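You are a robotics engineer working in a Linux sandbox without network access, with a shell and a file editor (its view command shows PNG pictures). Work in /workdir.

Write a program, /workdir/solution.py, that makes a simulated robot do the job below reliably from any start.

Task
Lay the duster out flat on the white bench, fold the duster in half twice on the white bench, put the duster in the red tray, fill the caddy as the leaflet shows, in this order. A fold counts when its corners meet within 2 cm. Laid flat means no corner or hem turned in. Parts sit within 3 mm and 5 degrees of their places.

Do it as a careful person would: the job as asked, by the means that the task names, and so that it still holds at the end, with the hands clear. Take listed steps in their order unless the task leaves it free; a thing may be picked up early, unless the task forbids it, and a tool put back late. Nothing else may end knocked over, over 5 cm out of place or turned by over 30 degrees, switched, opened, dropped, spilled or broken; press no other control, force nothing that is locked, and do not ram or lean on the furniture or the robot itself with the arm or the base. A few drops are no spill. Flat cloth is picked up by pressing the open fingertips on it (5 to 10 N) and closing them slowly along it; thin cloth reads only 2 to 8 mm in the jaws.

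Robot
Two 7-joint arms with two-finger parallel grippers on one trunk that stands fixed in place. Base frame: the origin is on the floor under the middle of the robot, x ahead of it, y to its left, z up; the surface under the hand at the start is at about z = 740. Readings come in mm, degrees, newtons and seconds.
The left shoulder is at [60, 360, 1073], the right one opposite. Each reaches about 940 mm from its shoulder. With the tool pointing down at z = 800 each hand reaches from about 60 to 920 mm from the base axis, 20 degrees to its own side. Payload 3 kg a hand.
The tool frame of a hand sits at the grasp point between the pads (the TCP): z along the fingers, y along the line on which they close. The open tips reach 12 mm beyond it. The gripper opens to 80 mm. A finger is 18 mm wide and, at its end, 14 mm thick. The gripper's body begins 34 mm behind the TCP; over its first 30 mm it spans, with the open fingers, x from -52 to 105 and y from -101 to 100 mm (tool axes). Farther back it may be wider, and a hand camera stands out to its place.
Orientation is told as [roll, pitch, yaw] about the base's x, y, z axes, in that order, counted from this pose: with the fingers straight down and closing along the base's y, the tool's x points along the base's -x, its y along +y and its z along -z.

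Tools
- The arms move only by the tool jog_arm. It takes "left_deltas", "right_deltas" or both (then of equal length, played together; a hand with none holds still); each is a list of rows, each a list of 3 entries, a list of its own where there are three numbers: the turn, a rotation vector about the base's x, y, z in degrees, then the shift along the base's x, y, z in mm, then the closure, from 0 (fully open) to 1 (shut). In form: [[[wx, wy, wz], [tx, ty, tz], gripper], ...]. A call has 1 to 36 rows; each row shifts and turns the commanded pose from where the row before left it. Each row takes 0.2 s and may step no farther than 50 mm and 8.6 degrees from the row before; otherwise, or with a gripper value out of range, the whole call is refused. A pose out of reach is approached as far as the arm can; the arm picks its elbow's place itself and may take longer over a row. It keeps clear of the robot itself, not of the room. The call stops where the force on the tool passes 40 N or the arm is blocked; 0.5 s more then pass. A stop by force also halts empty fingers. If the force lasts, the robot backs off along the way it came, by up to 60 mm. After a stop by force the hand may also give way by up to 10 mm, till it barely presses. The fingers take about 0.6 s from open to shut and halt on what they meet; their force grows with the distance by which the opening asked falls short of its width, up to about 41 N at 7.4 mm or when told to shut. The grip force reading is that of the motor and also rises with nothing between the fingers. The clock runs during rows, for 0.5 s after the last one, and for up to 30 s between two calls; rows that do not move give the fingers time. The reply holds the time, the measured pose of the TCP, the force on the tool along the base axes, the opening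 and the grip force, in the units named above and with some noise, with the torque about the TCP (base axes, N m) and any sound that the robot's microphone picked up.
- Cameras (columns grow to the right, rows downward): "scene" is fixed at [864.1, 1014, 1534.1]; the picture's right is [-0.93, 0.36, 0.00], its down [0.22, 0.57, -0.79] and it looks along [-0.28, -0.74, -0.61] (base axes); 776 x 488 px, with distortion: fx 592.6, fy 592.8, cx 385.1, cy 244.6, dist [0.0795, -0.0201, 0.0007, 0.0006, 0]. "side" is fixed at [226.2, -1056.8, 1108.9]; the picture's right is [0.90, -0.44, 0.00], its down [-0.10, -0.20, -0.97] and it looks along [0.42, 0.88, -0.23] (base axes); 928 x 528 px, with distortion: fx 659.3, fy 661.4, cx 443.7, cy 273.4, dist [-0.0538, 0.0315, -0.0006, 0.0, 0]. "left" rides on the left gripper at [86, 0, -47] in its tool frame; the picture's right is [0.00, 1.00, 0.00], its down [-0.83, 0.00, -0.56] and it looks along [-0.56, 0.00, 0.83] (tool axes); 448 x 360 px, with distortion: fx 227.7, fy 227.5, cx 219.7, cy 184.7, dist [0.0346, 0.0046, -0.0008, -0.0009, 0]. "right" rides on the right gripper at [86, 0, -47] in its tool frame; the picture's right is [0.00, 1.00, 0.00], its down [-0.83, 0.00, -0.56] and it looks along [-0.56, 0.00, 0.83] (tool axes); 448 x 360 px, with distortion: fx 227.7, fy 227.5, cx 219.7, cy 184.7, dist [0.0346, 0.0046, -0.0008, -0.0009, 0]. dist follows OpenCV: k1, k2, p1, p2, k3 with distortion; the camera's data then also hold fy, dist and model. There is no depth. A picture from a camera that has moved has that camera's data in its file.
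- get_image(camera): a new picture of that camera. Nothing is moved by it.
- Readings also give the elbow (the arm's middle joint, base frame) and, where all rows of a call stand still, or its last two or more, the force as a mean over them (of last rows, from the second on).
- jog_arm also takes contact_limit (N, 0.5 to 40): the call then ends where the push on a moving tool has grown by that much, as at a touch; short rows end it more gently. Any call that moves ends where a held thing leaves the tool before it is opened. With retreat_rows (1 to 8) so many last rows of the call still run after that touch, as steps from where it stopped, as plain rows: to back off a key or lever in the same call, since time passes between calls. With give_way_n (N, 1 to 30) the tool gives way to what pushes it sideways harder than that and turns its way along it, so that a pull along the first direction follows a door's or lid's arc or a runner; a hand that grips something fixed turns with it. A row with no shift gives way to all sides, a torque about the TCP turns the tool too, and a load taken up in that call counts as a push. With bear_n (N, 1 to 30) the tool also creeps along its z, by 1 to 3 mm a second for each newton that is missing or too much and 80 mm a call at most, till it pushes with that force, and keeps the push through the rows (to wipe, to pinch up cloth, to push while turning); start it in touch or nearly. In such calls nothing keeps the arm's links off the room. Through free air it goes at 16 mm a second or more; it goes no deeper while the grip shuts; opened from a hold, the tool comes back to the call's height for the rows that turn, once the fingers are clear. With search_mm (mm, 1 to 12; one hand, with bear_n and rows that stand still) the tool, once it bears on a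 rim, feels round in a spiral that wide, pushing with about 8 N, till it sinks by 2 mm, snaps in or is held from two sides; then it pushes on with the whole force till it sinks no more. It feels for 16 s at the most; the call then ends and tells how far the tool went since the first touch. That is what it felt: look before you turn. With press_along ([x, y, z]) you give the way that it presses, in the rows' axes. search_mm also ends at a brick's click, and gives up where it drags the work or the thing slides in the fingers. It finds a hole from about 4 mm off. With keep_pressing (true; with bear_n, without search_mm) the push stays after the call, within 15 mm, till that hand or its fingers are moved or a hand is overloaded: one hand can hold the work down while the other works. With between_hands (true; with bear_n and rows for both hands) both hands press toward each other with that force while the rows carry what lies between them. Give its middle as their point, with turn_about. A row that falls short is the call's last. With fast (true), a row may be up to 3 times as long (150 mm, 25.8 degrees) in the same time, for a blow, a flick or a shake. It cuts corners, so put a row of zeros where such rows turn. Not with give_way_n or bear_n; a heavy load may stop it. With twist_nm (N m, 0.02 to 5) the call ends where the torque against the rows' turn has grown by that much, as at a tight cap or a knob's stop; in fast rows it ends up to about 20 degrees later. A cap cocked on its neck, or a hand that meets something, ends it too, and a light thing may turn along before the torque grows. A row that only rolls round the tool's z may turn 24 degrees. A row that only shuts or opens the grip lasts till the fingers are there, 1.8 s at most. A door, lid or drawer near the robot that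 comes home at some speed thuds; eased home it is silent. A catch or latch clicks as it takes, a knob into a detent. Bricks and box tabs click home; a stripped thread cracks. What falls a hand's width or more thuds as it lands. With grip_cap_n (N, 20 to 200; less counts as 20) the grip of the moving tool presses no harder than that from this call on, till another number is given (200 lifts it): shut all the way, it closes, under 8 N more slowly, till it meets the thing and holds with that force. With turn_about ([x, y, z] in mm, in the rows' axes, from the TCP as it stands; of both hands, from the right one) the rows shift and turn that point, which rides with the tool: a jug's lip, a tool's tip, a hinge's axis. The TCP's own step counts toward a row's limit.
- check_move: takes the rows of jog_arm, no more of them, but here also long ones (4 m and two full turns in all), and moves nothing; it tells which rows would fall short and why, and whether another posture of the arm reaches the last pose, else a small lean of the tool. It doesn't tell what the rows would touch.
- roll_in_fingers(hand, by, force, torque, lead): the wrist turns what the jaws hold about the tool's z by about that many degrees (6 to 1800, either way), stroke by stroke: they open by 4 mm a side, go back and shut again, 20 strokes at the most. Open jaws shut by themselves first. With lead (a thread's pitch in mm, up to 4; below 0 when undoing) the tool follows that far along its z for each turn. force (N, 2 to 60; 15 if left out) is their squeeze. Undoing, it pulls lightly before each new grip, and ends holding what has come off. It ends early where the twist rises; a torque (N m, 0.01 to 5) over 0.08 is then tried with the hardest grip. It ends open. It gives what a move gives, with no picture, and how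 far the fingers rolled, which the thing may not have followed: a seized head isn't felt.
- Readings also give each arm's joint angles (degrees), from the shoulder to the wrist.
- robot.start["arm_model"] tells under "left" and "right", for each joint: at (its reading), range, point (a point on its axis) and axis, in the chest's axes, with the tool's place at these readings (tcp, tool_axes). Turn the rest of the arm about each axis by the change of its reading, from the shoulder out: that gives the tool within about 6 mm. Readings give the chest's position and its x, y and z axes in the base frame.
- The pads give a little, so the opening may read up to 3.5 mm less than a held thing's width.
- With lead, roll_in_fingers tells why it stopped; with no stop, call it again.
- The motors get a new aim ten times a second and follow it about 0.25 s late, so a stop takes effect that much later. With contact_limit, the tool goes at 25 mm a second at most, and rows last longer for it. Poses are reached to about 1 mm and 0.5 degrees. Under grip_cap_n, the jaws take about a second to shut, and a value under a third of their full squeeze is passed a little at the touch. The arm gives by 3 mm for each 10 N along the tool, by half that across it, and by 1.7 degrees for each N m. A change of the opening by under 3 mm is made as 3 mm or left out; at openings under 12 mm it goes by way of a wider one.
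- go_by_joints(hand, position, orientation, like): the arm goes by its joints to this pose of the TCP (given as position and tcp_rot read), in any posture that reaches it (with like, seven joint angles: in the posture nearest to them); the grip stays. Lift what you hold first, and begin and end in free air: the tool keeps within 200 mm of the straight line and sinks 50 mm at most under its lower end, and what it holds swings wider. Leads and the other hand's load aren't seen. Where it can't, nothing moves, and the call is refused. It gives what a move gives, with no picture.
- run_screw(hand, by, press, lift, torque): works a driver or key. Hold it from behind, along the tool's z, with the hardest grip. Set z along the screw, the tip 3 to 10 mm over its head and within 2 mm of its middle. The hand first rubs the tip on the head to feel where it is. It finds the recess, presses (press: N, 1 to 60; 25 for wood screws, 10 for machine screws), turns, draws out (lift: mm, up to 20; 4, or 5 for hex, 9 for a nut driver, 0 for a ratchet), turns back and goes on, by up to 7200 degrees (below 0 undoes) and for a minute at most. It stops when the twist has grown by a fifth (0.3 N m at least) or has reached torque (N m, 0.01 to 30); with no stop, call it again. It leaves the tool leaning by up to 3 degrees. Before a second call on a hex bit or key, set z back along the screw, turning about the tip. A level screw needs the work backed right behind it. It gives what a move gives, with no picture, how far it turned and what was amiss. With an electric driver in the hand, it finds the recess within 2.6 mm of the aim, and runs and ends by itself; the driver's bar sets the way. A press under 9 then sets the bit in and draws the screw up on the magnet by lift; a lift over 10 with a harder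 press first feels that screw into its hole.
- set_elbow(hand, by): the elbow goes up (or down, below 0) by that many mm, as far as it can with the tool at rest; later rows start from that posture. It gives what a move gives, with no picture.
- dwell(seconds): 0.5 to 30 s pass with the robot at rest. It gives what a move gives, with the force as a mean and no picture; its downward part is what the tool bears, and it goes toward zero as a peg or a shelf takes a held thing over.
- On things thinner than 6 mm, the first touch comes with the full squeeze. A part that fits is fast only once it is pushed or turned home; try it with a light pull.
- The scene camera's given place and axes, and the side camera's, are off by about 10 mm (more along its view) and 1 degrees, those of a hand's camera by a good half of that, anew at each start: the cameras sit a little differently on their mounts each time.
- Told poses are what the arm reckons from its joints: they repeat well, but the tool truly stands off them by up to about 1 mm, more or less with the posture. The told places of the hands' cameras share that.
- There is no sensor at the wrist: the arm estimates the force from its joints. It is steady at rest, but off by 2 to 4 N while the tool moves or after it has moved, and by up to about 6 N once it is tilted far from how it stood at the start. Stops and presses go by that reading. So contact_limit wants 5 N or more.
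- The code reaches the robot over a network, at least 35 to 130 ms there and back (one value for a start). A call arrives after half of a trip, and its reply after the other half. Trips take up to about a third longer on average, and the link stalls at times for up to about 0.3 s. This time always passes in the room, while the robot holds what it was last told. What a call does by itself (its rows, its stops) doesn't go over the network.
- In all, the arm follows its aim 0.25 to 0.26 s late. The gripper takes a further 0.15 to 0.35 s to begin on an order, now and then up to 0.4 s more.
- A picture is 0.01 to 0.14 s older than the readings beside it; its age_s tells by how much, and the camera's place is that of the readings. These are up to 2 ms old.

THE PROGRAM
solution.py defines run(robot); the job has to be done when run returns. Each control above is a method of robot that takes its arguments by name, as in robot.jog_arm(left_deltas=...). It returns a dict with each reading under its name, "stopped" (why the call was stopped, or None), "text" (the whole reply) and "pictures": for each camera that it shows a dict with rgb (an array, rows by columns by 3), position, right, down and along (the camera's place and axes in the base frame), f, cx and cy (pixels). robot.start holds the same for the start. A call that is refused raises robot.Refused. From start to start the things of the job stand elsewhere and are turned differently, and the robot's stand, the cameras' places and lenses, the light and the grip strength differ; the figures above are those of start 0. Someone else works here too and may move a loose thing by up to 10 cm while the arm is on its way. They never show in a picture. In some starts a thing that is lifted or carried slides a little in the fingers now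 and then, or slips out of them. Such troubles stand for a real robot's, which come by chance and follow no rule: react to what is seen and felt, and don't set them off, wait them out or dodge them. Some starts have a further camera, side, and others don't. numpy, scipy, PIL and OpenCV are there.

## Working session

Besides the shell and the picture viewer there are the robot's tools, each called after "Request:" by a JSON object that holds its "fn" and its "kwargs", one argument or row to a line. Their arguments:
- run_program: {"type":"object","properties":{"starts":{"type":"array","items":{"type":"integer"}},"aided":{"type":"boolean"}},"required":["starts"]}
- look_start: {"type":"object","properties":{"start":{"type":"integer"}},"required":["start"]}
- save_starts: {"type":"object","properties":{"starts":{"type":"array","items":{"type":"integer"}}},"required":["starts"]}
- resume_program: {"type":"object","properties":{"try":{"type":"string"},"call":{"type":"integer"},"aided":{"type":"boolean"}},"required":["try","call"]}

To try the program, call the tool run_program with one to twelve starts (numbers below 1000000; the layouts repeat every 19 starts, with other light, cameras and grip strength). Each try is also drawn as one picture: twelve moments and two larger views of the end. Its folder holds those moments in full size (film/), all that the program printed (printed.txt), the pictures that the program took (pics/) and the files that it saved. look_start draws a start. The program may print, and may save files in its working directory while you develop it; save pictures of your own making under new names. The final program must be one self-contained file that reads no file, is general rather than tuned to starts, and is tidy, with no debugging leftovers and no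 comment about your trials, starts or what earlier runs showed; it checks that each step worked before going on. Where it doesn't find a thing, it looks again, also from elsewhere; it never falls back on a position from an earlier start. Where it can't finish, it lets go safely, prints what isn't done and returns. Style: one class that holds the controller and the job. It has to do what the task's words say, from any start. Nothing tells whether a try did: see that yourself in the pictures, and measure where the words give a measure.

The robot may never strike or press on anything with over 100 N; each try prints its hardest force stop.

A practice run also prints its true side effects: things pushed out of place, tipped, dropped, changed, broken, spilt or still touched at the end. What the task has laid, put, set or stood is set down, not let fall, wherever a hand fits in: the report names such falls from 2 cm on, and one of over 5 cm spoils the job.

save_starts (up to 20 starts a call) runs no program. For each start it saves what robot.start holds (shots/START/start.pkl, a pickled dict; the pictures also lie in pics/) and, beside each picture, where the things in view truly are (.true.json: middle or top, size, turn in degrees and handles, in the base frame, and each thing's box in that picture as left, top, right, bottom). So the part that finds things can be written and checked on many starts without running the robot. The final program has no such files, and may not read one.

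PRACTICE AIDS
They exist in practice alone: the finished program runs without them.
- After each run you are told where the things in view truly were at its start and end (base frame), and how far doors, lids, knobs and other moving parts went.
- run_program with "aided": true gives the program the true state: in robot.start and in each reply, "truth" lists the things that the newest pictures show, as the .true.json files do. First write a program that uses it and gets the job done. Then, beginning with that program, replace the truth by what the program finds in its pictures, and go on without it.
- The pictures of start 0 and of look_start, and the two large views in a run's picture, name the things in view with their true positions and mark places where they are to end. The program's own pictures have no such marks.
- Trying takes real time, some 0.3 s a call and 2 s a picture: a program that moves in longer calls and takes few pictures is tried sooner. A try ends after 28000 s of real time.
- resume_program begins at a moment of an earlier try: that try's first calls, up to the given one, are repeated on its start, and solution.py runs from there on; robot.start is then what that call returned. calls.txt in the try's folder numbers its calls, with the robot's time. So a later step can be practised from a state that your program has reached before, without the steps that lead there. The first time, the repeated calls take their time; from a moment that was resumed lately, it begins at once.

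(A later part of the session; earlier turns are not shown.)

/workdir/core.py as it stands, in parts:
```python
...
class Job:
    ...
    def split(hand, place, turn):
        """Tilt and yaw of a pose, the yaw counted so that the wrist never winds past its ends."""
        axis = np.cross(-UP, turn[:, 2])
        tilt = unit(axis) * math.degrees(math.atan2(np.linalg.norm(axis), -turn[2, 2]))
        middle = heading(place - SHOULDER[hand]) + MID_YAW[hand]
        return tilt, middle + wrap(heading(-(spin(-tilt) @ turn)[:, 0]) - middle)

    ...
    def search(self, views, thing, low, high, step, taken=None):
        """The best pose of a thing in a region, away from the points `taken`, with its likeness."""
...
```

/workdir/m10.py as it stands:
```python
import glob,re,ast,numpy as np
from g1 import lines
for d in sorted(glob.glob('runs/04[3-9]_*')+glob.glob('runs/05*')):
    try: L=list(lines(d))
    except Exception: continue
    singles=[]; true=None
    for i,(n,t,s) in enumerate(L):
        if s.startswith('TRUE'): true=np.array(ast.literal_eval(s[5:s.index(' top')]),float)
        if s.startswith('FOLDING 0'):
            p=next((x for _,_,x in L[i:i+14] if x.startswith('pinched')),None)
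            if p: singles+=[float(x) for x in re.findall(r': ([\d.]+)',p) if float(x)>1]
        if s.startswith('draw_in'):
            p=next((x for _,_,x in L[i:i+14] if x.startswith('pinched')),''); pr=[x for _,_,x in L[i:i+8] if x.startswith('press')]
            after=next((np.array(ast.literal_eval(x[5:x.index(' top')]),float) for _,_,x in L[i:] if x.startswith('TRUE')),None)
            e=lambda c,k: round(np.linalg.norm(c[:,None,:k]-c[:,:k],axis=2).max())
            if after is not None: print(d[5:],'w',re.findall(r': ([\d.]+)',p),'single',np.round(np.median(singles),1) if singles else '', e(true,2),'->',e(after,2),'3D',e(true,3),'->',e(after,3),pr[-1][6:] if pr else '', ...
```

```bash
cd /workdir && cat > n2.py <<'E'
import re,glob,ast,sys,numpy as np
def err(c,f):
    c=np.array(c,float)[:,:2]; d=np.linalg.norm(c[:,None]-c,axis=2)
    return d.max() if f==2 else (d+999*np.eye(4)).min(1).max()
for run in ('050','051','052'):
  for f in sorted(glob.glob('runs/%s_start*/log.txt'%run)):
    L=open(f).read().split('\n'); st=None
    for i,l in enumerate(L):
        m=re.search(r'sheet (\[\[.*?\]\]) folds (\d) \[(.*?)\] \[(.*?)\] shear (\S+) creases (\d+)',l)
        if m: last=m
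        m=re.search(r'FOLDING (\d).*lean (\d+)',l)
        if m: st=dict(f=int(m.group(1)),lean=m.group(2),pre=' '.join(last.group(3).split())+'|'+' '.join(str(round(float(x))) for x in last.group(4).split())+'|'+last.group(5)+'|'+last.group(6),e=[],t=l[5:10])
        if st is None: continue
        m=re.search(r'STAGE placed (\[\[.*?\]\]) (\[\[.*?\]\]) (.*)',l)
        if m: st['e'].append(ast.literal_eval(m.group(1))); st['w']=m.group(3)
        m=re.search(r'TRUE (\[\[.*?\]\])',l)
        if m and st['e']: st['e'].append(ast.literal_eval(m.group(1)))
        m=re.search(r'corners (\[\[.*?\]\])',l)
        if m and 'STAGE' not in l: st['c']=m.group(1)
        if 'VERDICT' in l and st['e']:
            if st['f']==int(sys.argv[1]):
                c=np.array(st['e'][-1]);
                if st['f']==0:
                    c=c[np.argsort(c[:,1])]; o=[((p-q) if p[2]>q[2] else (q-p)).tolist() for p,q in (c[2:],c[:2])]
                else: o=(c-c.min(0)).tolist()
                print(f[5:8],f[14:17],st['t'],'L'+st['lean'],st['pre'].replace('.',''),[round(err(c,st['f']+1)) for c in st['e']],o,st.get('c'),st['w'])
            st=None
E
python3 n2.py 0 | grep -v '^050'; echo; python3 n2.py 1 | grep -v '^050'; python3 m10.py | tail -1; grep -h -A12 "draw_in" runs/052_start*/log.txt | grep pinched
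```

```text
051 152 181.9 L10 -8 1 3 -9|5 5 5 3|2|0 [33, 19, 11] [[2, -6, 14], [6, 9, 2]] [[5.0, -0.4], [8.5, -0.4]] [2.6, 1.9]
051 152 713.9 L10 -2 -3 -4 -2|4 6 2 11|4|0 [34, 24, 15] [[9, 3, 16], [-14, 6, 0]] [[7.0, -2.0], [5.7, 21.5]] [2.6, 2.6]
051 153 208.4 L10 -1 -8 -3 4|6 5 5 4|-2|0 [39, 20, 11] [[7, -8, 2], [7, 3, 6]] [[-3.9, 2.1], [10.1, 3.2]] [2.3, 1.8]
051 153 792.5 L10 -4 -1 3 2|4 2 5 2|-1|0 [27, 8, 9] [[-1, -9, 12], [3, -7, 2]] [[5.5, -0.7], [-0.0, 0.0]] [1.8, 2.0]
051 155 497.1 L10 -2 -2 1 -5|3 5 6 2|-4|0 [33, 9, 8] [[-2, -4, 1], [6, -5, 10]] [[7.0, 1.5], [10.0, 6.0]] [1.9, 1.9]
051 157 879.5 L6 -2 -7 -6 -5|4 5 6 3|-4|0 [53, 35, 27] [[6, -7, 4], [21, 17, 2]] [[1.2, -14.5], [20.8, -18.6]] [2.0, 2.0]
051 158 201.7 L10 1 -0 1 -6|5 5 3 2|1|0 [29, 22, 35] [[-15, -32, 5], [-15, -4, 1]] [[-0.8, -15.1], [5.1, -1.8]] [1.9, 1.9]
051 158 642.2 L10 -5 0 3 -5|3 4 6 2|0|0 [33, 9, 11] [[11, 3, 1], [4, -1, 1]] [[-2.4, -13.9], [5.3, -5.6]] [2.4, 2.5]
051 160 198.8 L10 3 -5 -2 -1|3 4 7 3|2|0 [42, 48, 61] [[61, -2, 13], [27, 33, 8]] [[13.6, -1.6], [7.4, 1.7]] [2.6, 1.8]
051 160 507.4 L10 -1 -3 -2 -2|4 6 4 4|2|0 [38, 19, 16] [[10, -12, 2], [11, -2, 1]] [[6.5, -0.1], [9.1, 3.8]] [1.9, 1.9]
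051 161 393.5 L10 3 -1 0 -7|5 3 4 9|0|0 [43, 11, 6] [[-1, -6, 3], [-3, 5, 3]] [[-3.0, -1.6], [5.9, 2.7]] [2.7, 2.3]
051 162 439.6 L0 0 -5 -11 1|4 6 3 3|4|0 [33, 9, 6] [[4, -5, 2], [4, -2, 2]] [[9.7, 8.7], [4.2, 9.1]] [2.3, 1.8]
051 165 234.4 L10 -1 -4 -2 2|4 3 3 6|2|0 [36, 23, 23] [[22, 8, 5], [-11, -8, 1]] [[9.4, -4.1], [8.1, 4.4]] [2.1, 1.9]
051 165 547.8 L10 -3 -4 1 1|3 6 2 4|4|0 [38, 26, 23] [[20, 1, 7], [23, 4, 3]] [[7.5, 1.1], [3.5, 2.0]] [1.7, 2.1]
051 168 323.6 L10 2 -4 -0 -1|3 4 3 2|-1|0 [35, 13, 9] [[-1, 0, 6], [0, 9, 2]] [[5.0, 2.1], [4.5, 1.1]] [2.7, 2.4]
051 168 572.4 L10 1 -3 0 -0|4 2 3 2|-5|0 [38, 22, 11] [[2, 0, 14], [-1, 11, 2]] [[4.0, -0.3], [5.0, -0.2]] [2.7, 2.1]
051 168 760.1 L10 -1 -1 -3 1|4 5 6 2|-2|0 [32, 11, 5] [[4, -3, 1], [2, 4, 16]] [[0.2, -8.0], [15.8, 6.9]] [2.1, 2.1]
051 169 199.1 L10 2 -1 -7 -7|4 4 2 4|5|0 [42, 40, 35] [[3, -35, 2], [-10, 15, 1]] [[6.5, 3.5], [4.5, 4.0]] [2.0, 2.2]
051 169 472.5 L10 2 1 -1 -3|3 4 3 7|0|0 [44, 10, 7] [[1, -3, 2], [-3, 6, 2]] [[8.5, 8.5], [10.0, 9.1]] [2.6, 1.6]
051 170 426.5 L10 -0 -2 -2 -3|4 4 2 5|3|0 [38, 24, 10] [[2, -5, 3], [10, 1, 17]] [[2.7, -18.0], [12.1, -9.3]] [1.8, 2.7]
052 171 195.1 L10 2 -1 -0 1|4 3 3 4|1|0 [56, 20, 18] [[11, -14, 2], [-2, 4, 4]] [[14.4, 4.6], [4.9, 4.5]] [1.8, 2.5]
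052 172 330.3 L10 2 2 -10 -15|4 5 6 5|1|0 [33, 15, 9] [[-2, -1, 7], [4, -8, 1]] [[8.4, 1.5], [7.3, 5.0]] [2.9, 2.9]
052 172 657.0 L10 3 -3 -6 -0|6 4 3 5|-3|0 [29, 24, 18] [[18, 3, 13], [9, -8, 4]] [[5.0, -0.0], [12.7, 9.4]] [2.2, 2.2]
052 173 259.0 L10 1 -14 -8 -1|3 4 3 8|0|11 [50, 37, 35] [[27, -22, 1], [1, 1, 13]] [[15.9, 12.7], [2.5, 14.4]] [2.4, 2.0]
052 173 717.9 L6 -1 -7 -9 2|6 3 5 3|1|0 [31, 15, 7] [[-1, -6, 5], [-3, 6, 3]] [[9.7, 2.9], [6.6, 8.1]] [2.4, 1.8]
052 174 193.2 L10 2 -2 -5 -1|4 4 4 4|-1|0 [30, 68, 69] [[63, 8, 13], [68, 14, 5]] [[3.3, -2.7], [6.3, 2.6]] [2.1, 1.8]
052 174 327.6 L20 -9 -12 -2 2|5 9 4 5|-2|0 [45, 22, 16] [[8, -14, 3], [15, -1, 1]] [[2.5, -1.5], [6.5, 0.9]] [1.8, 1.9]
052 174 587.8 L20 2 1 -0 -0|5 5 12 4|-1|0 [37, 22, 23] [[12, 0, 8], [21, 10, 1]] [[5.0, -0.0], [4.5, 1.5]] [1.9, 1.9]
052 176 250.7 L20 -5 -6 -1 -7|3 4 3 2|11|0 [32, 14, 6] [[6, 1, 2], [-4, 3, 0]] [[1.0, 2.0], [1.5, -1.5]] [1.8, 1.9]
052 179 247.1 L10 1 -4 -4 0|5 4 4 3|0|0 [36, 9, 8] [[3, -1, 9], [0, -8, 4]] [[9.4, 6.1], [12.3, 13.6]] [2.0, 1.8]
052 179 561.6 L10 -1 -6 -1 -2|4 4 2 4|3|0 [31, 12, 9] [[1, 3, 7], [0, 9, 5]] [[8.6, 5.7], [-4.0, -0.8]] [2.5, 2.0]
052 181 340.0 L10 4 0 -5 -1|4 5 5 2|2|0 [36, 16, 20] [[-19, -7, 9], [0, 16, 3]] [[5.6, -1.9], [7.0, 0.2]] [2.8, 1.8]
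052 181 674.0 L10 3 2 -5 2|5 6 3 2|1|0 [22, 28, 25] [[-19, -17, 9], [3, -11, 10]] [[0.0, 0.0], [0.0, 0.0]] [2.3, 2.1]
052 181 843.0 L10 -6 -7 3 -1|7 5 3 9|-3|0 [32, 15, 17] [[17, 0, 4], [10, 5, 19]] [[9.6, -16.0], [4.6, 1.8]] [1.2, 2.1]
052 184 221.6 L10 2 -7 -4 -2|4 4 8 3|-4|0 [42, 51, 56] [[56, 0, 4], [46, 24, 18]] [[2.5, -2.5], [4.5, -1.5]] [2.5, 2.2]
052 184 481.3 L10 1 -2 -2 -0|5 3 3 4|-1|0 [33, 12, 13] [[11, 7, 3], [6, -1, 1]] [[6.7, -14.2], [8.5, -0.6]] [2.5, 2.5]
052 185 152.7 L10 1 -3 -2 -2|2 4 4 3|-3|0 [36, 10, 15] [[12, 9, 4], [5, -1, 1]] [[7.6, -16.5], [9.1, -1.4]] [2.3, 1.9]
052 188 330.2 L10 -3 -4 -3 0|6 10 2 5|-2|39 [37, 11, 10] [[7, -4, 11], [-10, 0, 10]] [[7.9, 4.1], [18.2, 18.7]] [2.0, 2.0]
052 188 802.0 L10 -4 -9 -5 -3|10 3 3 4|-4|0 [37, 19, 19] [[3, 6, 14], [11, 15, 1]] [[17.4, 7.5], [0.5, 6.1]] [2.3, 1.6]
052 189 272.7 L10 4 0 -3 -1|5 3 3 2|-4|0 [30, 9, 7] [[0, 3, 8], [-4, 6, 3]] [[6.2, -4.1], [3.6, 7.3]] [2.3, 2.3]
052 189 397.4 L6 2 -8 -3 2|6 4 3 4|-3|0 [39, 30, 25] [[25, -2, 14], [-14, 1, 12]] [[5.1, 1.7], [15.1, 11.2]] [2.0, 2.0]
052 189 621.7 L10 -1 -6 -3 2|3 3 3 3|5|0 [28, 17, 18] [[-17, -5, 5], [-7, -1, 2]] [[1.0, -11.5], [14.1, -9.5]] [2.3, 2.0]

051 152 250.3 L0 -14 1 -0 -1|2 2 4 5|-10|14 [40, 22, 12] [[3, 10, 0], [7, 4, 2], [0, 5, 4], [10, 0, 15]] [[-4.6, -6.4], [-1.1, 1.4]] [5.9, 2.4]
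051 153 327.8 L0 -10 1 1 1|2 2 3 4|2|92 [37, 7, 9] [[9, 0, 2], [7, 7, 0], [4, 8, 10], [0, 3, 12]] [[-2.5, 0.3], [4.0, 0.8]] [4.4, 3.6]
051 155 569.6 L6 -5 -1 -0 -2|3 4 2 3|-7|9 [39, 16, 6] [[0, 0, 1], [2, 2, 9], [4, 5, 12], [4, 5, 0]] [[4.7, -3.3], [2.6, -1.4]] [3.8, 4.5]
051 158 719.4 L0 -4 -2 3 2|2 4 2 5|-7|0 [38, 18, 14] [[4, 7, 0], [10, 0, 7], [4, 13, 6], [0, 3, 0]] [[5.1, -1.8], [5.2, -3.8]] [12.2, 2.2]
051 160 572.7 L0 -7 1 4 -0|3 3 4 3|-5|189 [37, 11, 11] [[3, 0, 2], [0, 5, 5], [1, 11, 14], [4, 11, 0]] [[4.6, -3.3], [5.0, 1.3]] [3.4, 2.7]
051 161 476.9 L6 -5 -1 1 -1|3 2 2 4|-6|0 [37, 18, 16] [[4, 15, 2], [9, 0, 10], [4, 14, 19], [0, 13, 0]] [[8.8, 4.9], [5.3, 4.7]] [3.0, 4.9]
051 162 512.2 L6 -7 -2 1 -1|4 3 3 3|1|96 [41, 16, 11] [[0, 0, 2], [1, 4, 0], [5, 10, 14], [2, 6, 16]] [[3.4, 2.2], [2.5, -1.4]] [7.0, 4.4]
051 165 309.1 L0 -4 1 4 9|7 2 5 3|-10|93 [87, 65, 56] [[25, 49, 5], [32, 44, 21], [0, 0, 0], [38, 41, 4]] [[2.6, -6.3], [1.5, -0.4]] [2.5, 2.9]
051 169 547.2 L6 -6 -1 -1 -3|3 3 3 2|-4|0 [34, 17, 16] [[7, 6, 2], [0, 0, 22], [11, 11, 4], [2, 5, 0]] [[6.0, -0.8], [7.9, 2.3]] [3.2, 2.0]
051 170 489.6 L0 -6 -4 -1 -0|2 3 3 4|-10|0 [40, 21, 13] [[3, 7, 4], [0, 0, 3], [1, 6, 0], [11, 7, 12]] [[2.5, -0.4], [1.2, -2.9]] [11.3, 4.5]
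052 171 277.7 L6 -3 -3 -6 0|2 4 2 3|-11|190 [38, 19, 14] [[7, 12, 5], [0, 0, 16], [1, 13, 14], [4, 12, 0]] [[5.4, 1.3], [-2.9, -1.2]] [3.1, 3.6]
052 172 401.2 L0 3 -2 -9 0|2 6 4 3|-5|0 [32, 25, 18] [[12, 5, 0], [18, 3, 15], [0, 0, 10], [16, 8, 1]] [[0.2, -9.5], [1.7, 5.5]] [3.6, 3.6]
052 173 780.7 L6 -4 -1 -0 -3|3 4 3 4|-9|235 [28, 13, 14] [[12, 8, 1], [9, 6, 0], [3, 4, 11], [0, 0, 6]] [[1.8, -4.9], [-5.1, 9.8]] [2.8, 2.8]
052 174 393.3 L0 -3 2 -1 4|3 2 5 4|-1|265 [34, 17, 16] [[0, 0, 1], [8, 4, 1], [11, 11, 8], [3, 15, 0]] [[2.5, -0.3], [0.1, 5.0]] [2.4, 1.9]
052 174 642.4 L6 -2 -1 3 3|4 2 4 4|-4|94 [39, 31, 28] [[0, 3, 3], [16, 11, 16], [11, 21, 0], [28, 0, 1]] [[1.4, 1.6], [-0.1, 3.0]] [2.6, 2.4]
052 176 317.4 L6 -6 -5 -2 1|4 5 3 3|5|0 [35, 8, 11] [[8, 7, 1], [7, 4, 0], [1, 5, 9], [0, 0, 9]] [[3.9, 3.8], [2.0, 0.1]] [4.0, 4.2]
052 179 313.9 L0 -5 -2 -1 -0|3 2 2 2|-5|148 [29, 17, 20] [[3, 1, 4], [13, 8, 3], [19, 5, 0], [0, 0, 3]] [[1.4, -6.4], [2.5, 0.6]] [6.5, 4.5]
052 179 627.0 L0 -3 -5 -2 -2|2 2 2 4|-6|0 [34, 26, 21] [[6, 13, 0], [13, 0, 15], [0, 16, 7], [13, 15, 2]] [[-0.4, 5.5], [1.0, 0.6]] [2.7, 3.0]
052 180 275.9 L6 -2 -4 -3 1|3 5 4 4|-12|0 [38, 26, 21] [[10, 19, 2], [0, 0, 12], [1, 8, 16], [0, 10, 0]] [[4.2, 5.9], [-14.5, 16.9]] [3.9, 3.8]
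052 185 223.8 L6 0 -4 -2 1|5 3 2 6|-3|0 [35, 13, 6] [[0, 5, 4], [2, 0, 6], [2, 6, 0], [0, 2, 1]] [[8.5, -0.1], [1.1, -1.9]] [2.3, 3.0]
052 188 388.4 L6 -4 -1 -7 6|5 6 5 5|-15|674 [45, 37, 33] [[0, 18, 12], [2, 32, 14], [11, 31, 6], [1, 0, 0]] [[5.9, -19.6], [-3.6, -1.8]] [2.3, 2.0]
052 189 681.5 L0 -4 -3 -1 5|3 2 4 5|-3|0 [48, 27, 23] [[23, 12, 0], [11, 0, 14], [0, 11, 6], [21, 17, 2]] [[3.7, -2.8], [1.3, 10.1]] [2.5, 2.2]
052_start185 w ['3.4'] single 2.1 6 -> 10 3D 9 -> 12 {'right': (754.1, -1.1)} in tray 95
[216 378.4|1227] pinched {'right': 6.2}
[494 865.4|2710] pinched {'right': 6.8}
[229 407.0|1265] pinched {'right': 6.5}
[225 404.9|1296] pinched {'right': 3.8}
[402 721.0|2366] pinched {'right': 3.2}
[233 377.0|1215] pinched {'right': 3.6}
[188 318.5|1038] pinched {'right': 3.4}
```

```bash
cd /workdir && python3 g8.py 052 4 189:320:345 173:300:322 185:300:336 179:390:422 174:205:241 184:235:272
```

```text
(no output)
```

View /workdir/v/a.png

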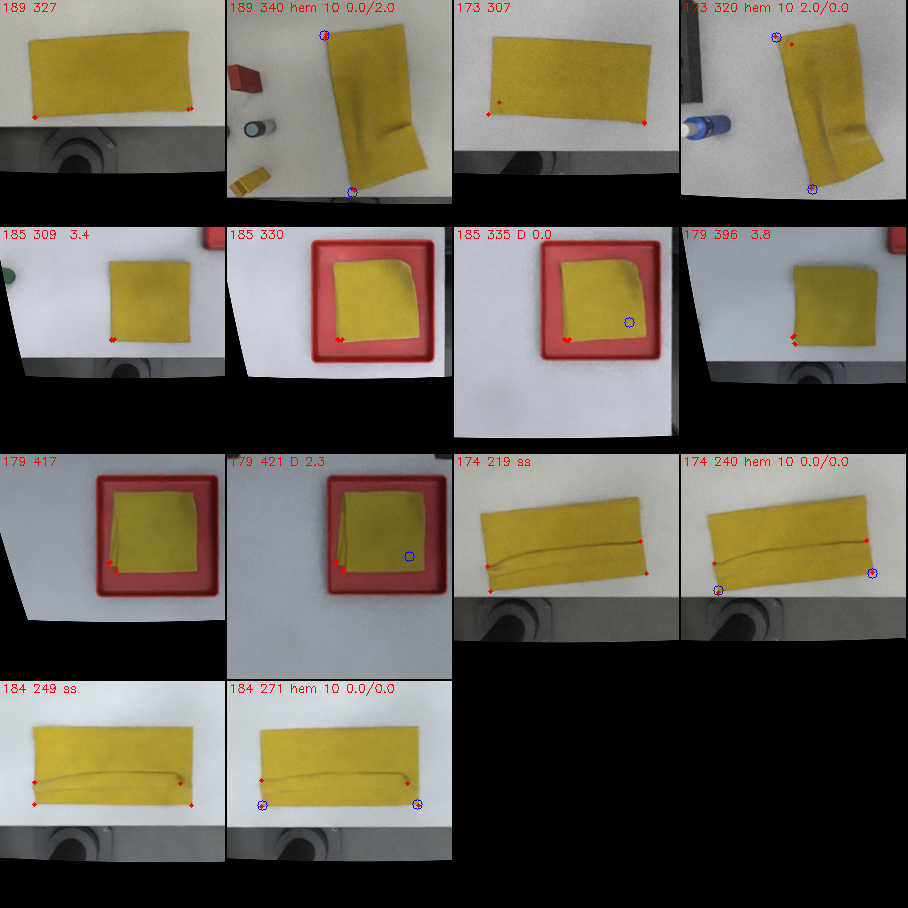

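```bash
cd /workdir && cat > n3.py <<'E'
import re,glob,ast,sys,numpy as np
rows=[]; sl=[]
for run in ('048','049','050','051','052'):
  for f in sorted(glob.glob('runs/%s_start*/log.txt'%run)):
    L=open(f).read().split('\n'); pend=None; last=None
    for i,l in enumerate(L):
        m=re.search(r'TRUE (\[\[.*?\]\])',l)
        if m: c=np.array(ast.literal_eval(m.group(1)),float)
        m=re.search(r'sheet (\[\[.*?\]\]) folds (\d) \[(.*?)\] \[(.*?)\] shear (\S+) creases (\d+)',l)
        if m:
            last=m
            if pend and m.group(2)=='1':
                s=np.array(m.group(3).split(),float); sl.append((run,f[14:17],pend,s.round().astype(int).tolist(),int(m.group(5)),int(m.group(6))))
            pend=None
        m=re.search(r'slew (right|left)? ?\[.*\] (-?\d+)$',l)
        if m and abs(int(m.group(2)))>60 and last and last.group(2)=='1': pend=m.group(1) or 'right'
        m=re.search(r'VERDICT 2 (\S+) (\w+) true (\d+)',l)
        if m:
            b=np.array(ast.literal_eval(last.group(1)),float); d=np.array(last.group(4).split(),float); k=np.argmax(b@[-1,1])
            e3=np.linalg.norm(c[:,None]-c,axis=2).max()
            s=np.roll(np.array(last.group(3).split(),float),-k)
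            rows.append((float(m.group(1)),int(m.group(3)),round(e3),m.group(2),run,f[14:17],s.astype(int).tolist(),np.roll(d,-k).round().astype(int).tolist(),last.group(5),last.group(6)))
for r in sorted(rows):
    if r[1]<36: print(*r)
for run in ('048','049','050','051','052'):
    for h in ('right','left'):
        x=[s for s in sl if s[0]==run and s[2]==h]
        if x: print(run,h,len(x),[(min(s[3]),s[4],s[5]) for s in x])
E
python3 n3.py; grep -H overlap runs/052_start*/log.txt | cut -c10-; for s in 184 180; do grep -B6 -m2 "set_down" runs/052_start$s/log.txt | cut -c1-260; done
```

```text
0.0 5 13 True 050 141 [0, 3, 1, 4] [2, 4, 2, 2] 1 138
0.0 6 8 True 052 185 [-3, 2, 0, 1] [2, 3, 2, 2] 5 0
0.0 6 13 True 051 155 [-3, 3, 4, 4] [4, 5, 2, 2] 7 0
0.0 7 10 True 048 98/ [0, 0, 1, 5] [2, 1, 2, 2] -2 51
0.0 8 9 False 050 134 [-6, -4, 5, 6] [4, 2, 3, 2] -4 937
0.0 8 14 True 048 105 [2, 0, 0, 9] [3, 8, 3, 3] 2 162
0.0 8 17 True 050 133 [3, 1, 4, 6] [3, 9, 3, 2] -5 26
0.0 9 14 True 051 153 [-2, 2, 6, 5] [3, 2, 2, 3] 0 0
0.0 9 17 False 048 95/ [5, 0, 0, 6] [3, 9, 3, 3] -2 118
0.0 11 13 True 052 176 [-3, 3, 4, 1] [2, 2, 2, 3] 1 0
0.0 11 16 True 051 160 [-2, 0, 6, 4] [2, 3, 2, 3] 9 107
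0.0 11 16 True 051 162 [5, 3, 0, 5] [4, 7, 2, 1] -3 0
0.0 12 13 False 048 110 [5, 0, 1, 5] [3, 9, 2, 2] -2 0
0.0 12 19 True 051 152 [0, -2, 0, 4] [6, 3, 3, 2] 1 268
0.0 13 16 True 051 170 [-1, 3, 1, -1] [4, 3, 2, 2] -1 0
0.0 13 19 False 049 115 [5, 2, 0, 5] [9, 6, 2, 3] 4 14
0.0 14 14 False 049 131 [5, 1, 5, 3] [8, 8, 2, 2] 2 154
0.0 14 14 True 051 158 [5, 0, -1, 2] [4, 2, 3, 2] 4 86
0.0 14 15 True 052 173 [-6, 2, 4, 3] [2, 2, 2, 2] 2 0
0.0 14 20 True 052 171 [-3, 0, 4, 6] [7, 3, 2, 4] -2 0
0.0 15 15 False 050 143 [3, -10, 5, 6] [7, 3, 5, 2] -1 605
0.0 15 15 True 050 143 [4, -3, 1, 3] [4, 6, 2, 2] -7 49
0.0 16 17 False 050 147 [-2, -1, 2, 2] [2, 2, 2, 3] 3 229
0.0 16 17 False 052 174 [-2, -2, 5, 4] [2, 2, 12, 4] -12 783
0.0 16 17 True 050 135 [8, 5, 1, -1] [4, 12, 3, 3] -6 191
0.0 16 19 True 051 161 [-3, 1, 4, 6] [7, 3, 3, 2] -5 0
0.0 16 23 True 049 126 [-5, -1, 5, 2] [2, 4, 3, 4] 2 99
0.0 16 24 True 051 169 [-2, 1, 6, 10] [6, 11, 2, 2] 4 229
0.0 18 20 False 052 172 [-5, 0, 3, 14] [5, 2, 2, 3] 1 0
0.0 19 19 False 050 147 [0, 0, 3, 9] [7, 3, 2, 2] 3 416
0.0 19 21 True 050 151 [3, 3, -1, 3] [5, 8, 2, 4] 1 169
0.0 20 20 True 052 179 [0, -4, 7, 3] [5, 2, 7, 3] -1 0
0.0 20 22 False 050 138 [1, 0, 7, 4] [6, 2, 4, 2] 4 806
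0.0 21 22 True 052 179 [0, 2, 0, 3] [2, 6, 3, 3] 4 269
0.0 21 24 True 052 180 [1, -7, 1, 0] [4, 7, 5, 2] -1 383
0.0 23 24 False 052 189 [-3, 1, 3, 12] [3, 11, 2, 4] -4 170
0.0 23 25 False 050 134 [1, -8, -8, 11] [5, 4, 6, 3] 2 0
0.0 25 25 False 050 145 [14, 0, -1, 3] [9, 8, 3, 3] 5 285
0.0 27 28 False 050 151 [7, -1, 6, 0] [7, 2, 4, 4] -5 443
0.0 27 28 True 048 113 [2, -1, 0, 5] [3, 4, 3, 2] 1 280
0.0 27 32 False 048 106 [5, 3, 1, 2] [4, 10, 2, 2] -5 208
0.0 28 28 False 052 174 [0, 0, 5, 8] [13, 2, 3, 4] -2 0
0.0 33 35 False 052 188 [18, -1, -5, 5] [8, 11, 10, 3] -9 0
0.0 34 34 False 049 114 [9, 0, 2, -9] [8, 8, 2, 5] 4 141
0.0 34 34 False 050 136 [4, -4, 0, 14] [6, 5, 3, 5] 4 593
4.0 5 16 True 050 141 [-1, -2, 1, -2] [3, 2, 6, 2] 4 3
4.0 7 16 False 048 95/ [2, -1, -3, 0] [3, 3, 9, 2] 5 90
4.0 8 17 True 050 133 [-3, 1, -1, 5] [3, 4, 4, 2] -6 6
4.0 9 20 True 051 162 [2, 0, -1, 2] [4, 4, 4, 2] 5 0
4.0 10 11 True 048 98/ [0, -2, 0, 4] [2, 2, 4, 2] 7 2
4.0 10 12 False 052 185 [8, -4, -8, -1] [5, 6, 12, 2] -8 0
4.0 10 14 True 051 170 [-2, 1, 0, -3] [2, 1, 9, 2] -2 0
4.0 11 13 True 052 176 [3, 2, 0, 5] [6, 3, 5, 3] -5 0
4.0 13 13 True 048 110 [0, 0, 0, 6] [3, 2, 6, 3] 5 0
4.0 13 19 False 051 160 [5, 3, 1, 6] [10, 3, 2, 1] -5 0
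4.0 14 18 True 052 173 [3, 2, 2, 4] [8, 2, 4, 3] 7 0
4.0 15 23 True 052 179 [-2, -1, -6, 0] [2, 4, 8, 2] 2 321
4.0 16 16 False 050 143 [7, -12, 2, 5] [5, 6, 12, 3] 1 12
4.0 17 21 True 050 151 [3, -5, -2, 4] [5, 6, 12, 4] 3 113
4.0 18 22 True 051 161 [-2, 0, -1, 6] [9, 3, 4, 2] -7 0
4.0 19 25 True 052 171 [7, 2, 2, 4] [10, 4, 5, 3] 8 0
4.0 20 25 False 049 126 [12, -3, 4, 0] [5, 2, 8, 2] 5 97
4.0 23 23 False 052 179 [18, 1, 1, -2] [13, 4, 6, 1] 7 77
4.0 23 24 True 051 158 [4, -1, -3, 5] [4, 4, 7, 2] -6 1
4.0 30 30 False 050 135 [7, 6, 0, -1] [11, 1, 4, 2] -14 2
4.0 30 35 False 052 180 [26, -7, -6, -2] [13, 5, 8, 1] 2 50
4.0 31 34 False 051 152 [15, 5, -6, 1] [5, 14, 5, 1] -6 276
048 right 18 [(-6, -9, 189), (-4, -5, 0), (-5, -9, 0), (-3, -1, 0), (-10, -5, 0), (-4, -1, 0), (-6, -9, 0), (-4, -4, 0), (-3, -7, 0), (-2, -8, 40), (-3, 1, 0), (-2, 3, 0), (-6, -3, 0), (-3, -3, 0), (-11, -2, 13), (-6, -5, 0), (-5, -5, 0), (-4, -7, 0)]
049 right 17 [(-6, -7, 0), (-4, -16, 665), (-9, 3, 281), (-5, -7, 0), (-5, -7, 520), (-7, -8, 0), (-5, -11, 641), (-5, -8, 0), (-8, -6, 178), (-6, -6, 11), (-8, -6, 0), (-8, -9, 310), (-5, -5, 0), (-19, -16, 369), (-3, -7, 0), (-7, -7, 44), (-7, -9, 33)]
050 right 26 [(-8, -5, 0), (-8, -7, 122), (-5, -5, 0), (-15, -14, 165), (-6, -8, 105), (-5, -2, 0), (-6, -3, 4), (-5, -2, 101), (-9, -6, 612), (-6, -8, 0), (-2, -3, 0), (-3, -6, 0), (-26, -17, 841), (-10, -7, 452), (-7, -8, 0), (-6, -8, 0), (-7, -6, 63), (-8, 0, 0), (-9, -6, 42), (-6, -8, 74), (-2, -7, 0), (-5, -4, 0), (-6, -10, 8), (-3, 6, 0), (-9, -1, 744), (-6, 1, 0)]
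051 right 3 [(-7, -5, 189), (-7, 1, 96), (-6, -10, 0)]
051 left 13 [(-14, -10, 14), (-3, -9, 0), (-11, -3, 386), (-62, -9, 671), (-5, -7, 9), (-4, -7, 0), (-5, -6, 0), (-4, -10, 93), (-8, -5, 65), (-21, -6, 4), (-34, -12, 728), (-79, -16, 992), (-6, -4, 0)]
052 right 15 [(-8, -7, 0), (-4, -7, 3), (-28, -17, 1037), (-4, -9, 235), (-3, -1, 265), (-2, -4, 94), (-6, 5, 0), (-5, -5, 148), (-5, -6, 0), (-4, -12, 0), (-7, -7, 0), (-4, -3, 0), (-7, -15, 674), (-26, -21, 720), (-4, -3, 0)]
start189/log.txt:[244 446.2|1327] overlap 7.0 12
[324 559.4|1971] press {'left': (754.9, -2.1), 'right': (755.2, -0.2)}
[327 564.9|1992] pinched {'left': 3.6, 'right': 4.7}
[328 564.9|1995] layer_left 0.0
[328 564.9|1995] LAYER False [[643, -39, 766], [364, -114, 743], [359, -112, 741], [643, -43, 766]] [645.0, -49.0, 769.0]
[329 564.9|1998] STAGE pinched [[643, -39, 766], [364, -114, 743], [359, -112, 741], [643, -43, 766]] [[645, -49, 769], [684, -180, 769]] [3.6, 4.7]
[330 569.1|2014] SHORT {'left': ([460.0, -104.0, 847.0], [424.0, -115.0, 812.0]), 'right': ([497.0, -235.0, 842.0], [466.0, -243.0, 812.0])} ['row 14 (row 14: the arm would meet the other arm; short by 8.0 mm and 1.0 degrees)']
[330 569.1|2014] set_down right
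[123 204.6| 631] press {'left': (753.6, -4.6), 'right': (754.3, -1.4)}
[124 205.8| 636] press {'left': (753.5, -1.3), 'right': (754.3, -1.7)}
[127 210.4| 656] pinched {'left': 2.1, 'right': 1.9}
[128 210.4| 660] STAGE pinched [[590, -420, 773], [613, -131, 786], [333, -65, 741], [291, -396, 741]] [[614, -123, 770], [590, -420, 771]] [2.1, 1.9]
[131 213.8| 691] corners [[-6.0, 0.3], [6.0, 3.2]] 6
[132 215.2| 696] SHORT {'left': ([360.0, -84.0, 776.0], [351.0, -84.0, 768.0]), 'right': ([341.0, -386.0, 782.0], [324.0, -382.0, 768.0])} ['row 3 (row 3: joint 4, 6 at its end (1 is at the shoulder); short by 11.0 mm and 1.0 degrees)']
[132 215.2| 696] set_down right
```

```bash
cd /workdir && for s in 188 180 184 171; do echo == $s; grep -m1 -A9 "slew right.* -[89][0-9]" runs/052_start$s/log.txt | cut -c1-200; done; head -c 600 runs/052_start188/calls.txt; ls runs/052_start188; ls *.py | tr '\n' ' '; grep -l "arm_model" *.py; python3 -c "import pyflakes; print('pyflakes')"
```

```text
== 188
[201 369.7|1241] slew right [ 420. -285.    0.] [ 499. -228.    0.] -93
[203 376.3|1249] STOP stopped in row 6 (right hand): the force on the tool passed its limit at 40 N (the reading [ 421. -285.  756.] [0.9, -0.6, 0.8]
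[203 376.3|1249] press {'right': (755.5, -6.0)}
[204 377.9|1254] STOP stopped in row 3 (right hand): the force on the tool passed its limit at 40 N (the reading [ 421. -285.  756.] [0.3, -0.9, 0.2]
[204 377.9|1254] press {'right': (755.6, -6.6)}
[205 379.3|1259] STOP stopped in row 3 (right hand): the force on the tool passed its limit at 40 N (the reading [ 421. -285.  755.] [-1.0, 0.0, 0.4]
[205 379.3|1259] press {'right': (755.2, -6.4)}
[206 380.4|1263] STOP stopped in row 3 (right hand): the force on the tool passed its limit at 40 N (the reading [ 422. -285.  756.] [1.6, -0.4, 0.4]
[206 380.4|1263] press {'right': (755.8, -6.4)}
[207 382.0|1267] STOP stopped in row 3 (right hand): the force on the tool passed its limit at 40 N (the reading [ 422. -285.  755.] [1.4, 1.3, 0.8]
== 180
[155 256.9| 837] slew right [ 401. -230.    0.] [ 500. -182.    0.] -85
[157 263.3| 847] STOP stopped in row 6 (right hand): the force on the tool passed its limit at 40 N (the reading [ 402. -230.  755.] [3.5, 0.9, 0.9]
[157 263.3| 847] press {'right': (755.3, -7.1)}
[158 265.0| 854] STOP stopped in row 3 (right hand): the force on the tool passed its limit at 40 N (the reading [ 402. -230.  755.] [3.1, 0.3, 1.3]
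[158 265.0| 854] press {'right': (754.7, -6.7)}
[159 265.7| 857] STOP stopped in row 1 (right hand): the force on the tool passed its limit at 40 N (the reading [ 402. -230.  755.] [0.9, 0.2, 1.6]
[159 265.7| 857] press {'right': (754.6, -6.4)}
[160 266.9| 863] STOP stopped in row 3 (right hand): the force on the tool passed its limit at 40 N (the reading [ 402. -230.  754.] [2.2, -0.3, 2.0]
[160 266.9| 863] press {'right': (754.5, -6.0)}
[161 268.1| 867] STOP stopped in row 3 (right hand): the force on the tool passed its limit at 40 N (the reading [ 402. -230.  755.] [3.1, -0.3, 1.4]
== 184
[305 534.0|1881] slew right [ 470. -231.    0.] [ 555. -150.    0.] -94
[307 540.2|1896] press {'right': (754.1, 4.3)}
[308 541.4|1906] press {'right': (754.4, -5.4)}
[309 543.3|1922] STOP stopped in row 3 (right hand): the force on the tool passed its limit at 40 N (the reading [ 470. -230.  755.] [1.5, 0.4, 2.5]
[309 543.3|1922] press {'right': (754.6, -6.4)}
[310 544.7|1931] STOP stopped in row 3 (right hand): the force on the tool passed its limit at 40 N (the reading [ 471. -230.  754.] [-1.5, -1.1, 6.8]
[310 544.7|1931] press {'right': (754.5, -2.1)}
[313 551.2|1950] TRUE [[670, -23, 751], [358, -121, 743], [353, -119, 741], [673, -25, 750]] top 757.0 open 0.51
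[313 551.2|1950] sheet [[673, -27], [355, -122], [406, -274], [720, -183]] folds 1 [-2. -4. -7. -2.] [1.9 3.9 2.9 2.7] shear -7 creases 0
[314 551.2|1951] NOREACH left hand would fall short: row 7, 8, 9, 10 (row 7: the arm would meet the other arm; short by 11.0 mm and 0.0 degrees; another posture of the arm reaches the last pose)
== 171
[140 253.6| 872] slew right [ 446. -195.    0.] [ 531. -137.    0.] -85
[142 259.7| 881] press {'right': (754.1, -3.4)}
[143 261.1| 888] STOP stopped in row 3 (right hand): the force on the tool passed its limit at 40 N (the reading [ 447. -194.  754.] [1.1, 0.6, 5.2]
[143 261.1| 888] press {'right': (754.2, -2.0)}
[146 267.3| 913] TRUE [[319, -162, 746], [593, -4, 742], [594, 13, 741], [312, -169, 741]] top 755.0 open 0.51
[146 267.3| 913] sheet [[591, 11], [313, -166], [404, -300], [681, -129]] folds 1 [-3. -3. -8.  1.] [ 2.8 11.5  2.3  2.4] shear -7 creases 0
[147 267.3| 915] NOREACH left hand would fall short: row 9 (row 9: the arm would meet the other arm; short by 47.0 mm and 4.0 degrees; another posture of the arm reaches the last pose)
[148 267.3| 916] slew right [ 512. -150.    0.] [ 530. -163.    0.] -32
[150 273.1| 923] press {'right': (754.1, -1.7)}
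[153 277.7| 934] TRUE [[353, -80, 746], [670, -73, 742], [677, -59, 741], [344, -83, 741]] top 755.0 open 0.51
1 1.0 s jog_arm
2 2.6 s jog_arm
3 2.7 s get_image
4 2.9 s get_image
5 3.9 s jog_arm
6 4.0 s get_image
7 6.6 s jog_arm
8 6.7 s get_image
9 6.8 s get_image
10 9.8 s jog_arm
11 9.9 s get_image
12 10.0 s get_image
13 12.9 s jog_arm
14 13.0 s get_image
15 13.1 s get_image
16 18.7 s jog_arm
17 18.8 s get_image
18 18.9 s get_image
19 22.2 s jog_arm
20 22.3 s get_image
21 22.4 s get_image
22 26.2 s jog_arm
23 29.3 s jog_arm
24 32.7 s jog_arm
25 32.8 s get_image
26 33.0 s check_move
27 35.2 s jog_arm
28 36.7 s jog_arm
29 37.9 s jog_arm
30 41.1 s jog_arm
31 42.1 s jog_arm
32 43.1 s jog_arm
33 45.7 s jogcalls.txt
film
film.png
log.txt
pics
printed.txt
solution.py
views.pkl
cal.py core.py core_old.py cv.py dev.py e1.py e10.py e11.py e12.py e13.py e14.py e15.py e16.py e17.py e18.py e19.py e2.py e20.py e21.py e22.py e23.py e24.py e25.py e26.py e27.py e28.py e29.py e3.py e4.py e5.py e6.py e7.py e8.py e9.py ed.py ed16.py ed17.py f1.py f2.py folds.py g1.py g10.py g2.py g3.py g4.py g5.py g6.py g7.py g8.py g9.py grip.py h1.py h2.py h3.py h4.py h5.py h6.py h7.py h8.py hk.py hooks.py hs.py k1.py k2.py k4.py k5.py k6.py k7.py k8.py k9.py kink.py lab.py lib.py m1.py m10.py m11.py m2.py m3.py m4.py m5.py m6.py m7.py m8.py m9.py mont.py mounts.py mounts_dev.py n1.py n2.py n3.py p1.py p2.py pin.py pk.py seq.py seq2.py seq3.py setup.py solution.py sv.py t1.py t10.py t11.py t12.py t13.py t14.py t15.py t16.py t17.py t18.py t2.py t3.py t4.py t5.py t6.py t7.py t8.py t9.py tong.py top.py truth.py views.py wr.py zoom.py Traceback (most recent call last):
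  File "<string>", line 1, in <module>
    import pyflakes; print('pyflakes')
    ^^^^^^^^^^^^^^^
ModuleNotFoundError: No module named 'pyflakes'
```

```bash
cd /workdir && python3 - <<'E'
import re,glob,numpy as np,collections
P=[]
for f in glob.glob('runs/05[012]_start*/log.txt'):
    L=open(f).read().split('\n'); ctx=''
    for l in L:
        m=re.match(r'\[[^\]]*\] (smooth|slew|DO|draw_out|FOLDING|square_up|draw_in|take|seat|see_tray)',l)
        if m: ctx=m.group(1)
        m=re.search(r'STOP (.*?) \[ *([-\d.]+) +([-\d.]+) +([-\d.]+) *\] \[(.*)\]',l)
        if m and ctx in('smooth','slew','draw_out','draw_in'):
            p=np.array(m.groups()[1:4],float); P.append((ctx,m.group(1)[:40],int(np.hypot(p[0]-60,p[1]+360)//20*20),int(p[2]>765)))
for k,v in sorted(collections.Counter(P).items()): print(k,v)
E
```

```text
('draw_out', 'stopped in row 1 (right hand): the force', 300, 0) 1
('draw_out', 'stopped in row 1 (right hand): the force', 360, 0) 1
('draw_out', 'stopped in row 1 (right hand): the force', 380, 0) 3
('draw_out', 'stopped in row 1 (right hand): the force', 400, 0) 2
('draw_out', 'stopped in row 1 (right hand): the force', 420, 0) 2
('draw_out', 'stopped in row 2 (right hand): the force', 360, 0) 2
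('draw_out', 'stopped in row 2 (right hand): the force', 380, 0) 4
('draw_out', 'stopped in row 2 (right hand): the force', 400, 0) 2
('draw_out', 'stopped in row 2 (right hand): the force', 420, 0) 1
('draw_out', 'stopped in row 2 (right hand): the held ', 400, 1) 1
('draw_out', 'stopped in row 2 (right hand): the held ', 500, 1) 2
('draw_out', 'stopped in row 2 (right hand): the held ', 600, 1) 1
('draw_out', 'stopped in row 2 (right hand): the held ', 620, 1) 1
('draw_out', 'stopped in row 3 (right hand): the force', 260, 0) 1
('draw_out', 'stopped in row 3 (right hand): the force', 300, 0) 2
('draw_out', 'stopped in row 3 (right hand): the force', 360, 0) 8
('draw_out', 'stopped in row 3 (right hand): the force', 380, 0) 9
('draw_out', 'stopped in row 3 (right hand): the force', 400, 0) 6
('draw_out', 'stopped in row 3 (right hand): the force', 420, 0) 4
('draw_out', 'stopped in row 3 (right hand): the force', 440, 0) 3
('draw_out', 'stopped in row 4 (right hand): the force', 580, 1) 1
('draw_out', 'stopped in row 5 (right hand): the held ', 520, 1) 1
('draw_out', 'stopped in row 6 (right hand): the force', 300, 0) 2
('draw_out', 'stopped in row 6 (right hand): the force', 340, 0) 1
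('draw_out', 'stopped in row 6 (right hand): the force', 360, 0) 4
('draw_out', 'stopped in row 6 (right hand): the force', 380, 0) 4
('draw_out', 'stopped in row 6 (right hand): the force', 400, 0) 1
('draw_out', 'stopped in row 6 (right hand): the force', 420, 0) 1
('draw_out', 'stopped in row 9 (right hand): the force', 360, 0) 2
('draw_out', 'stopped in row 9 (right hand): the force', 380, 0) 1
('slew', 'stopped in row 1 (right hand): the force', 360, 0) 2
('slew', 'stopped in row 1 (right hand): the force', 380, 0) 2
('slew', 'stopped in row 1 (right hand): the force', 400, 0) 3
('slew', 'stopped in row 1 (right hand): the force', 420, 0) 3
('slew', 'stopped in row 2 (right hand): the force', 340, 0) 1
('slew', 'stopped in row 2 (right hand): the force', 360, 0) 1
('slew', 'stopped in row 2 (right hand): the force', 400, 0) 3
('slew', 'stopped in row 2 (right hand): the force', 420, 0) 4
('slew', 'stopped in row 2 (right hand): the force', 440, 0) 1
('slew', 'stopped in row 3 (right hand): the force', 340, 0) 3
('slew', 'stopped in row 3 (right hand): the force', 360, 0) 12
('slew', 'stopped in row 3 (right hand): the force', 380, 0) 1
('slew', 'stopped in row 3 (right hand): the force', 400, 0) 3
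('slew', 'stopped in row 3 (right hand): the force', 420, 0) 5
('slew', 'stopped in row 6 (right hand): the force', 340, 0) 1
('slew', 'stopped in row 6 (right hand): the force', 360, 0) 6
('slew', 'stopped in row 6 (right hand): the force', 380, 0) 1
('slew', 'stopped in row 6 (right hand): the force', 400, 0) 2
('slew', 'stopped in row 6 (right hand): the force', 420, 0) 2
('smooth', 'stopped in row 1 (right hand): the force', 300, 0) 1
('smooth', 'stopped in row 1 (right hand): the force', 360, 0) 4
('smooth', 'stopped in row 1 (right hand): the force', 380, 0) 1
('smooth', 'stopped in row 1 (right hand): the force', 400, 0) 1
('smooth', 'stopped in row 1 (right hand): the force', 420, 0) 1
('smooth', 'stopped in row 2 (right hand): the force', 300, 0) 3
('smooth', 'stopped in row 2 (right hand): the force', 320, 0) 5
('smooth', 'stopped in row 2 (right hand): the force', 340, 0) 6
('smooth', 'stopped in row 2 (right hand): the force', 360, 0) 8
('smooth', 'stopped in row 2 (right hand): the force', 380, 0) 3
('smooth', 'stopped in row 2 (right hand): the force', 400, 0) 2
('smooth', 'stopped in row 3 (right hand): the force', 320, 0) 1
('smooth', 'stopped in row 3 (right hand): the force', 340, 0) 3
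('smooth', 'stopped in row 3 (right hand): the force', 360, 0) 4
('smooth', 'stopped in row 3 (right hand): the force', 380, 0) 4
('smooth', 'stopped in row 3 (right hand): the force', 400, 0) 2
('smooth', 'stopped in row 3 (right hand): the force', 420, 0) 2
('smooth', 'stopped in row 6 (right hand): the force', 280, 0) 2
('smooth', 'stopped in row 6 (right hand): the force', 300, 0) 5
('smooth', 'stopped in row 6 (right hand): the force', 320, 0) 11
('smooth', 'stopped in row 6 (right hand): the force', 340, 0) 14
('smooth', 'stopped in row 6 (right hand): the force', 360, 0) 7
('smooth', 'stopped in row 6 (right hand): the force', 380, 0) 3
('smooth', 'stopped in row 6 (right hand): the force', 420, 0) 1
```

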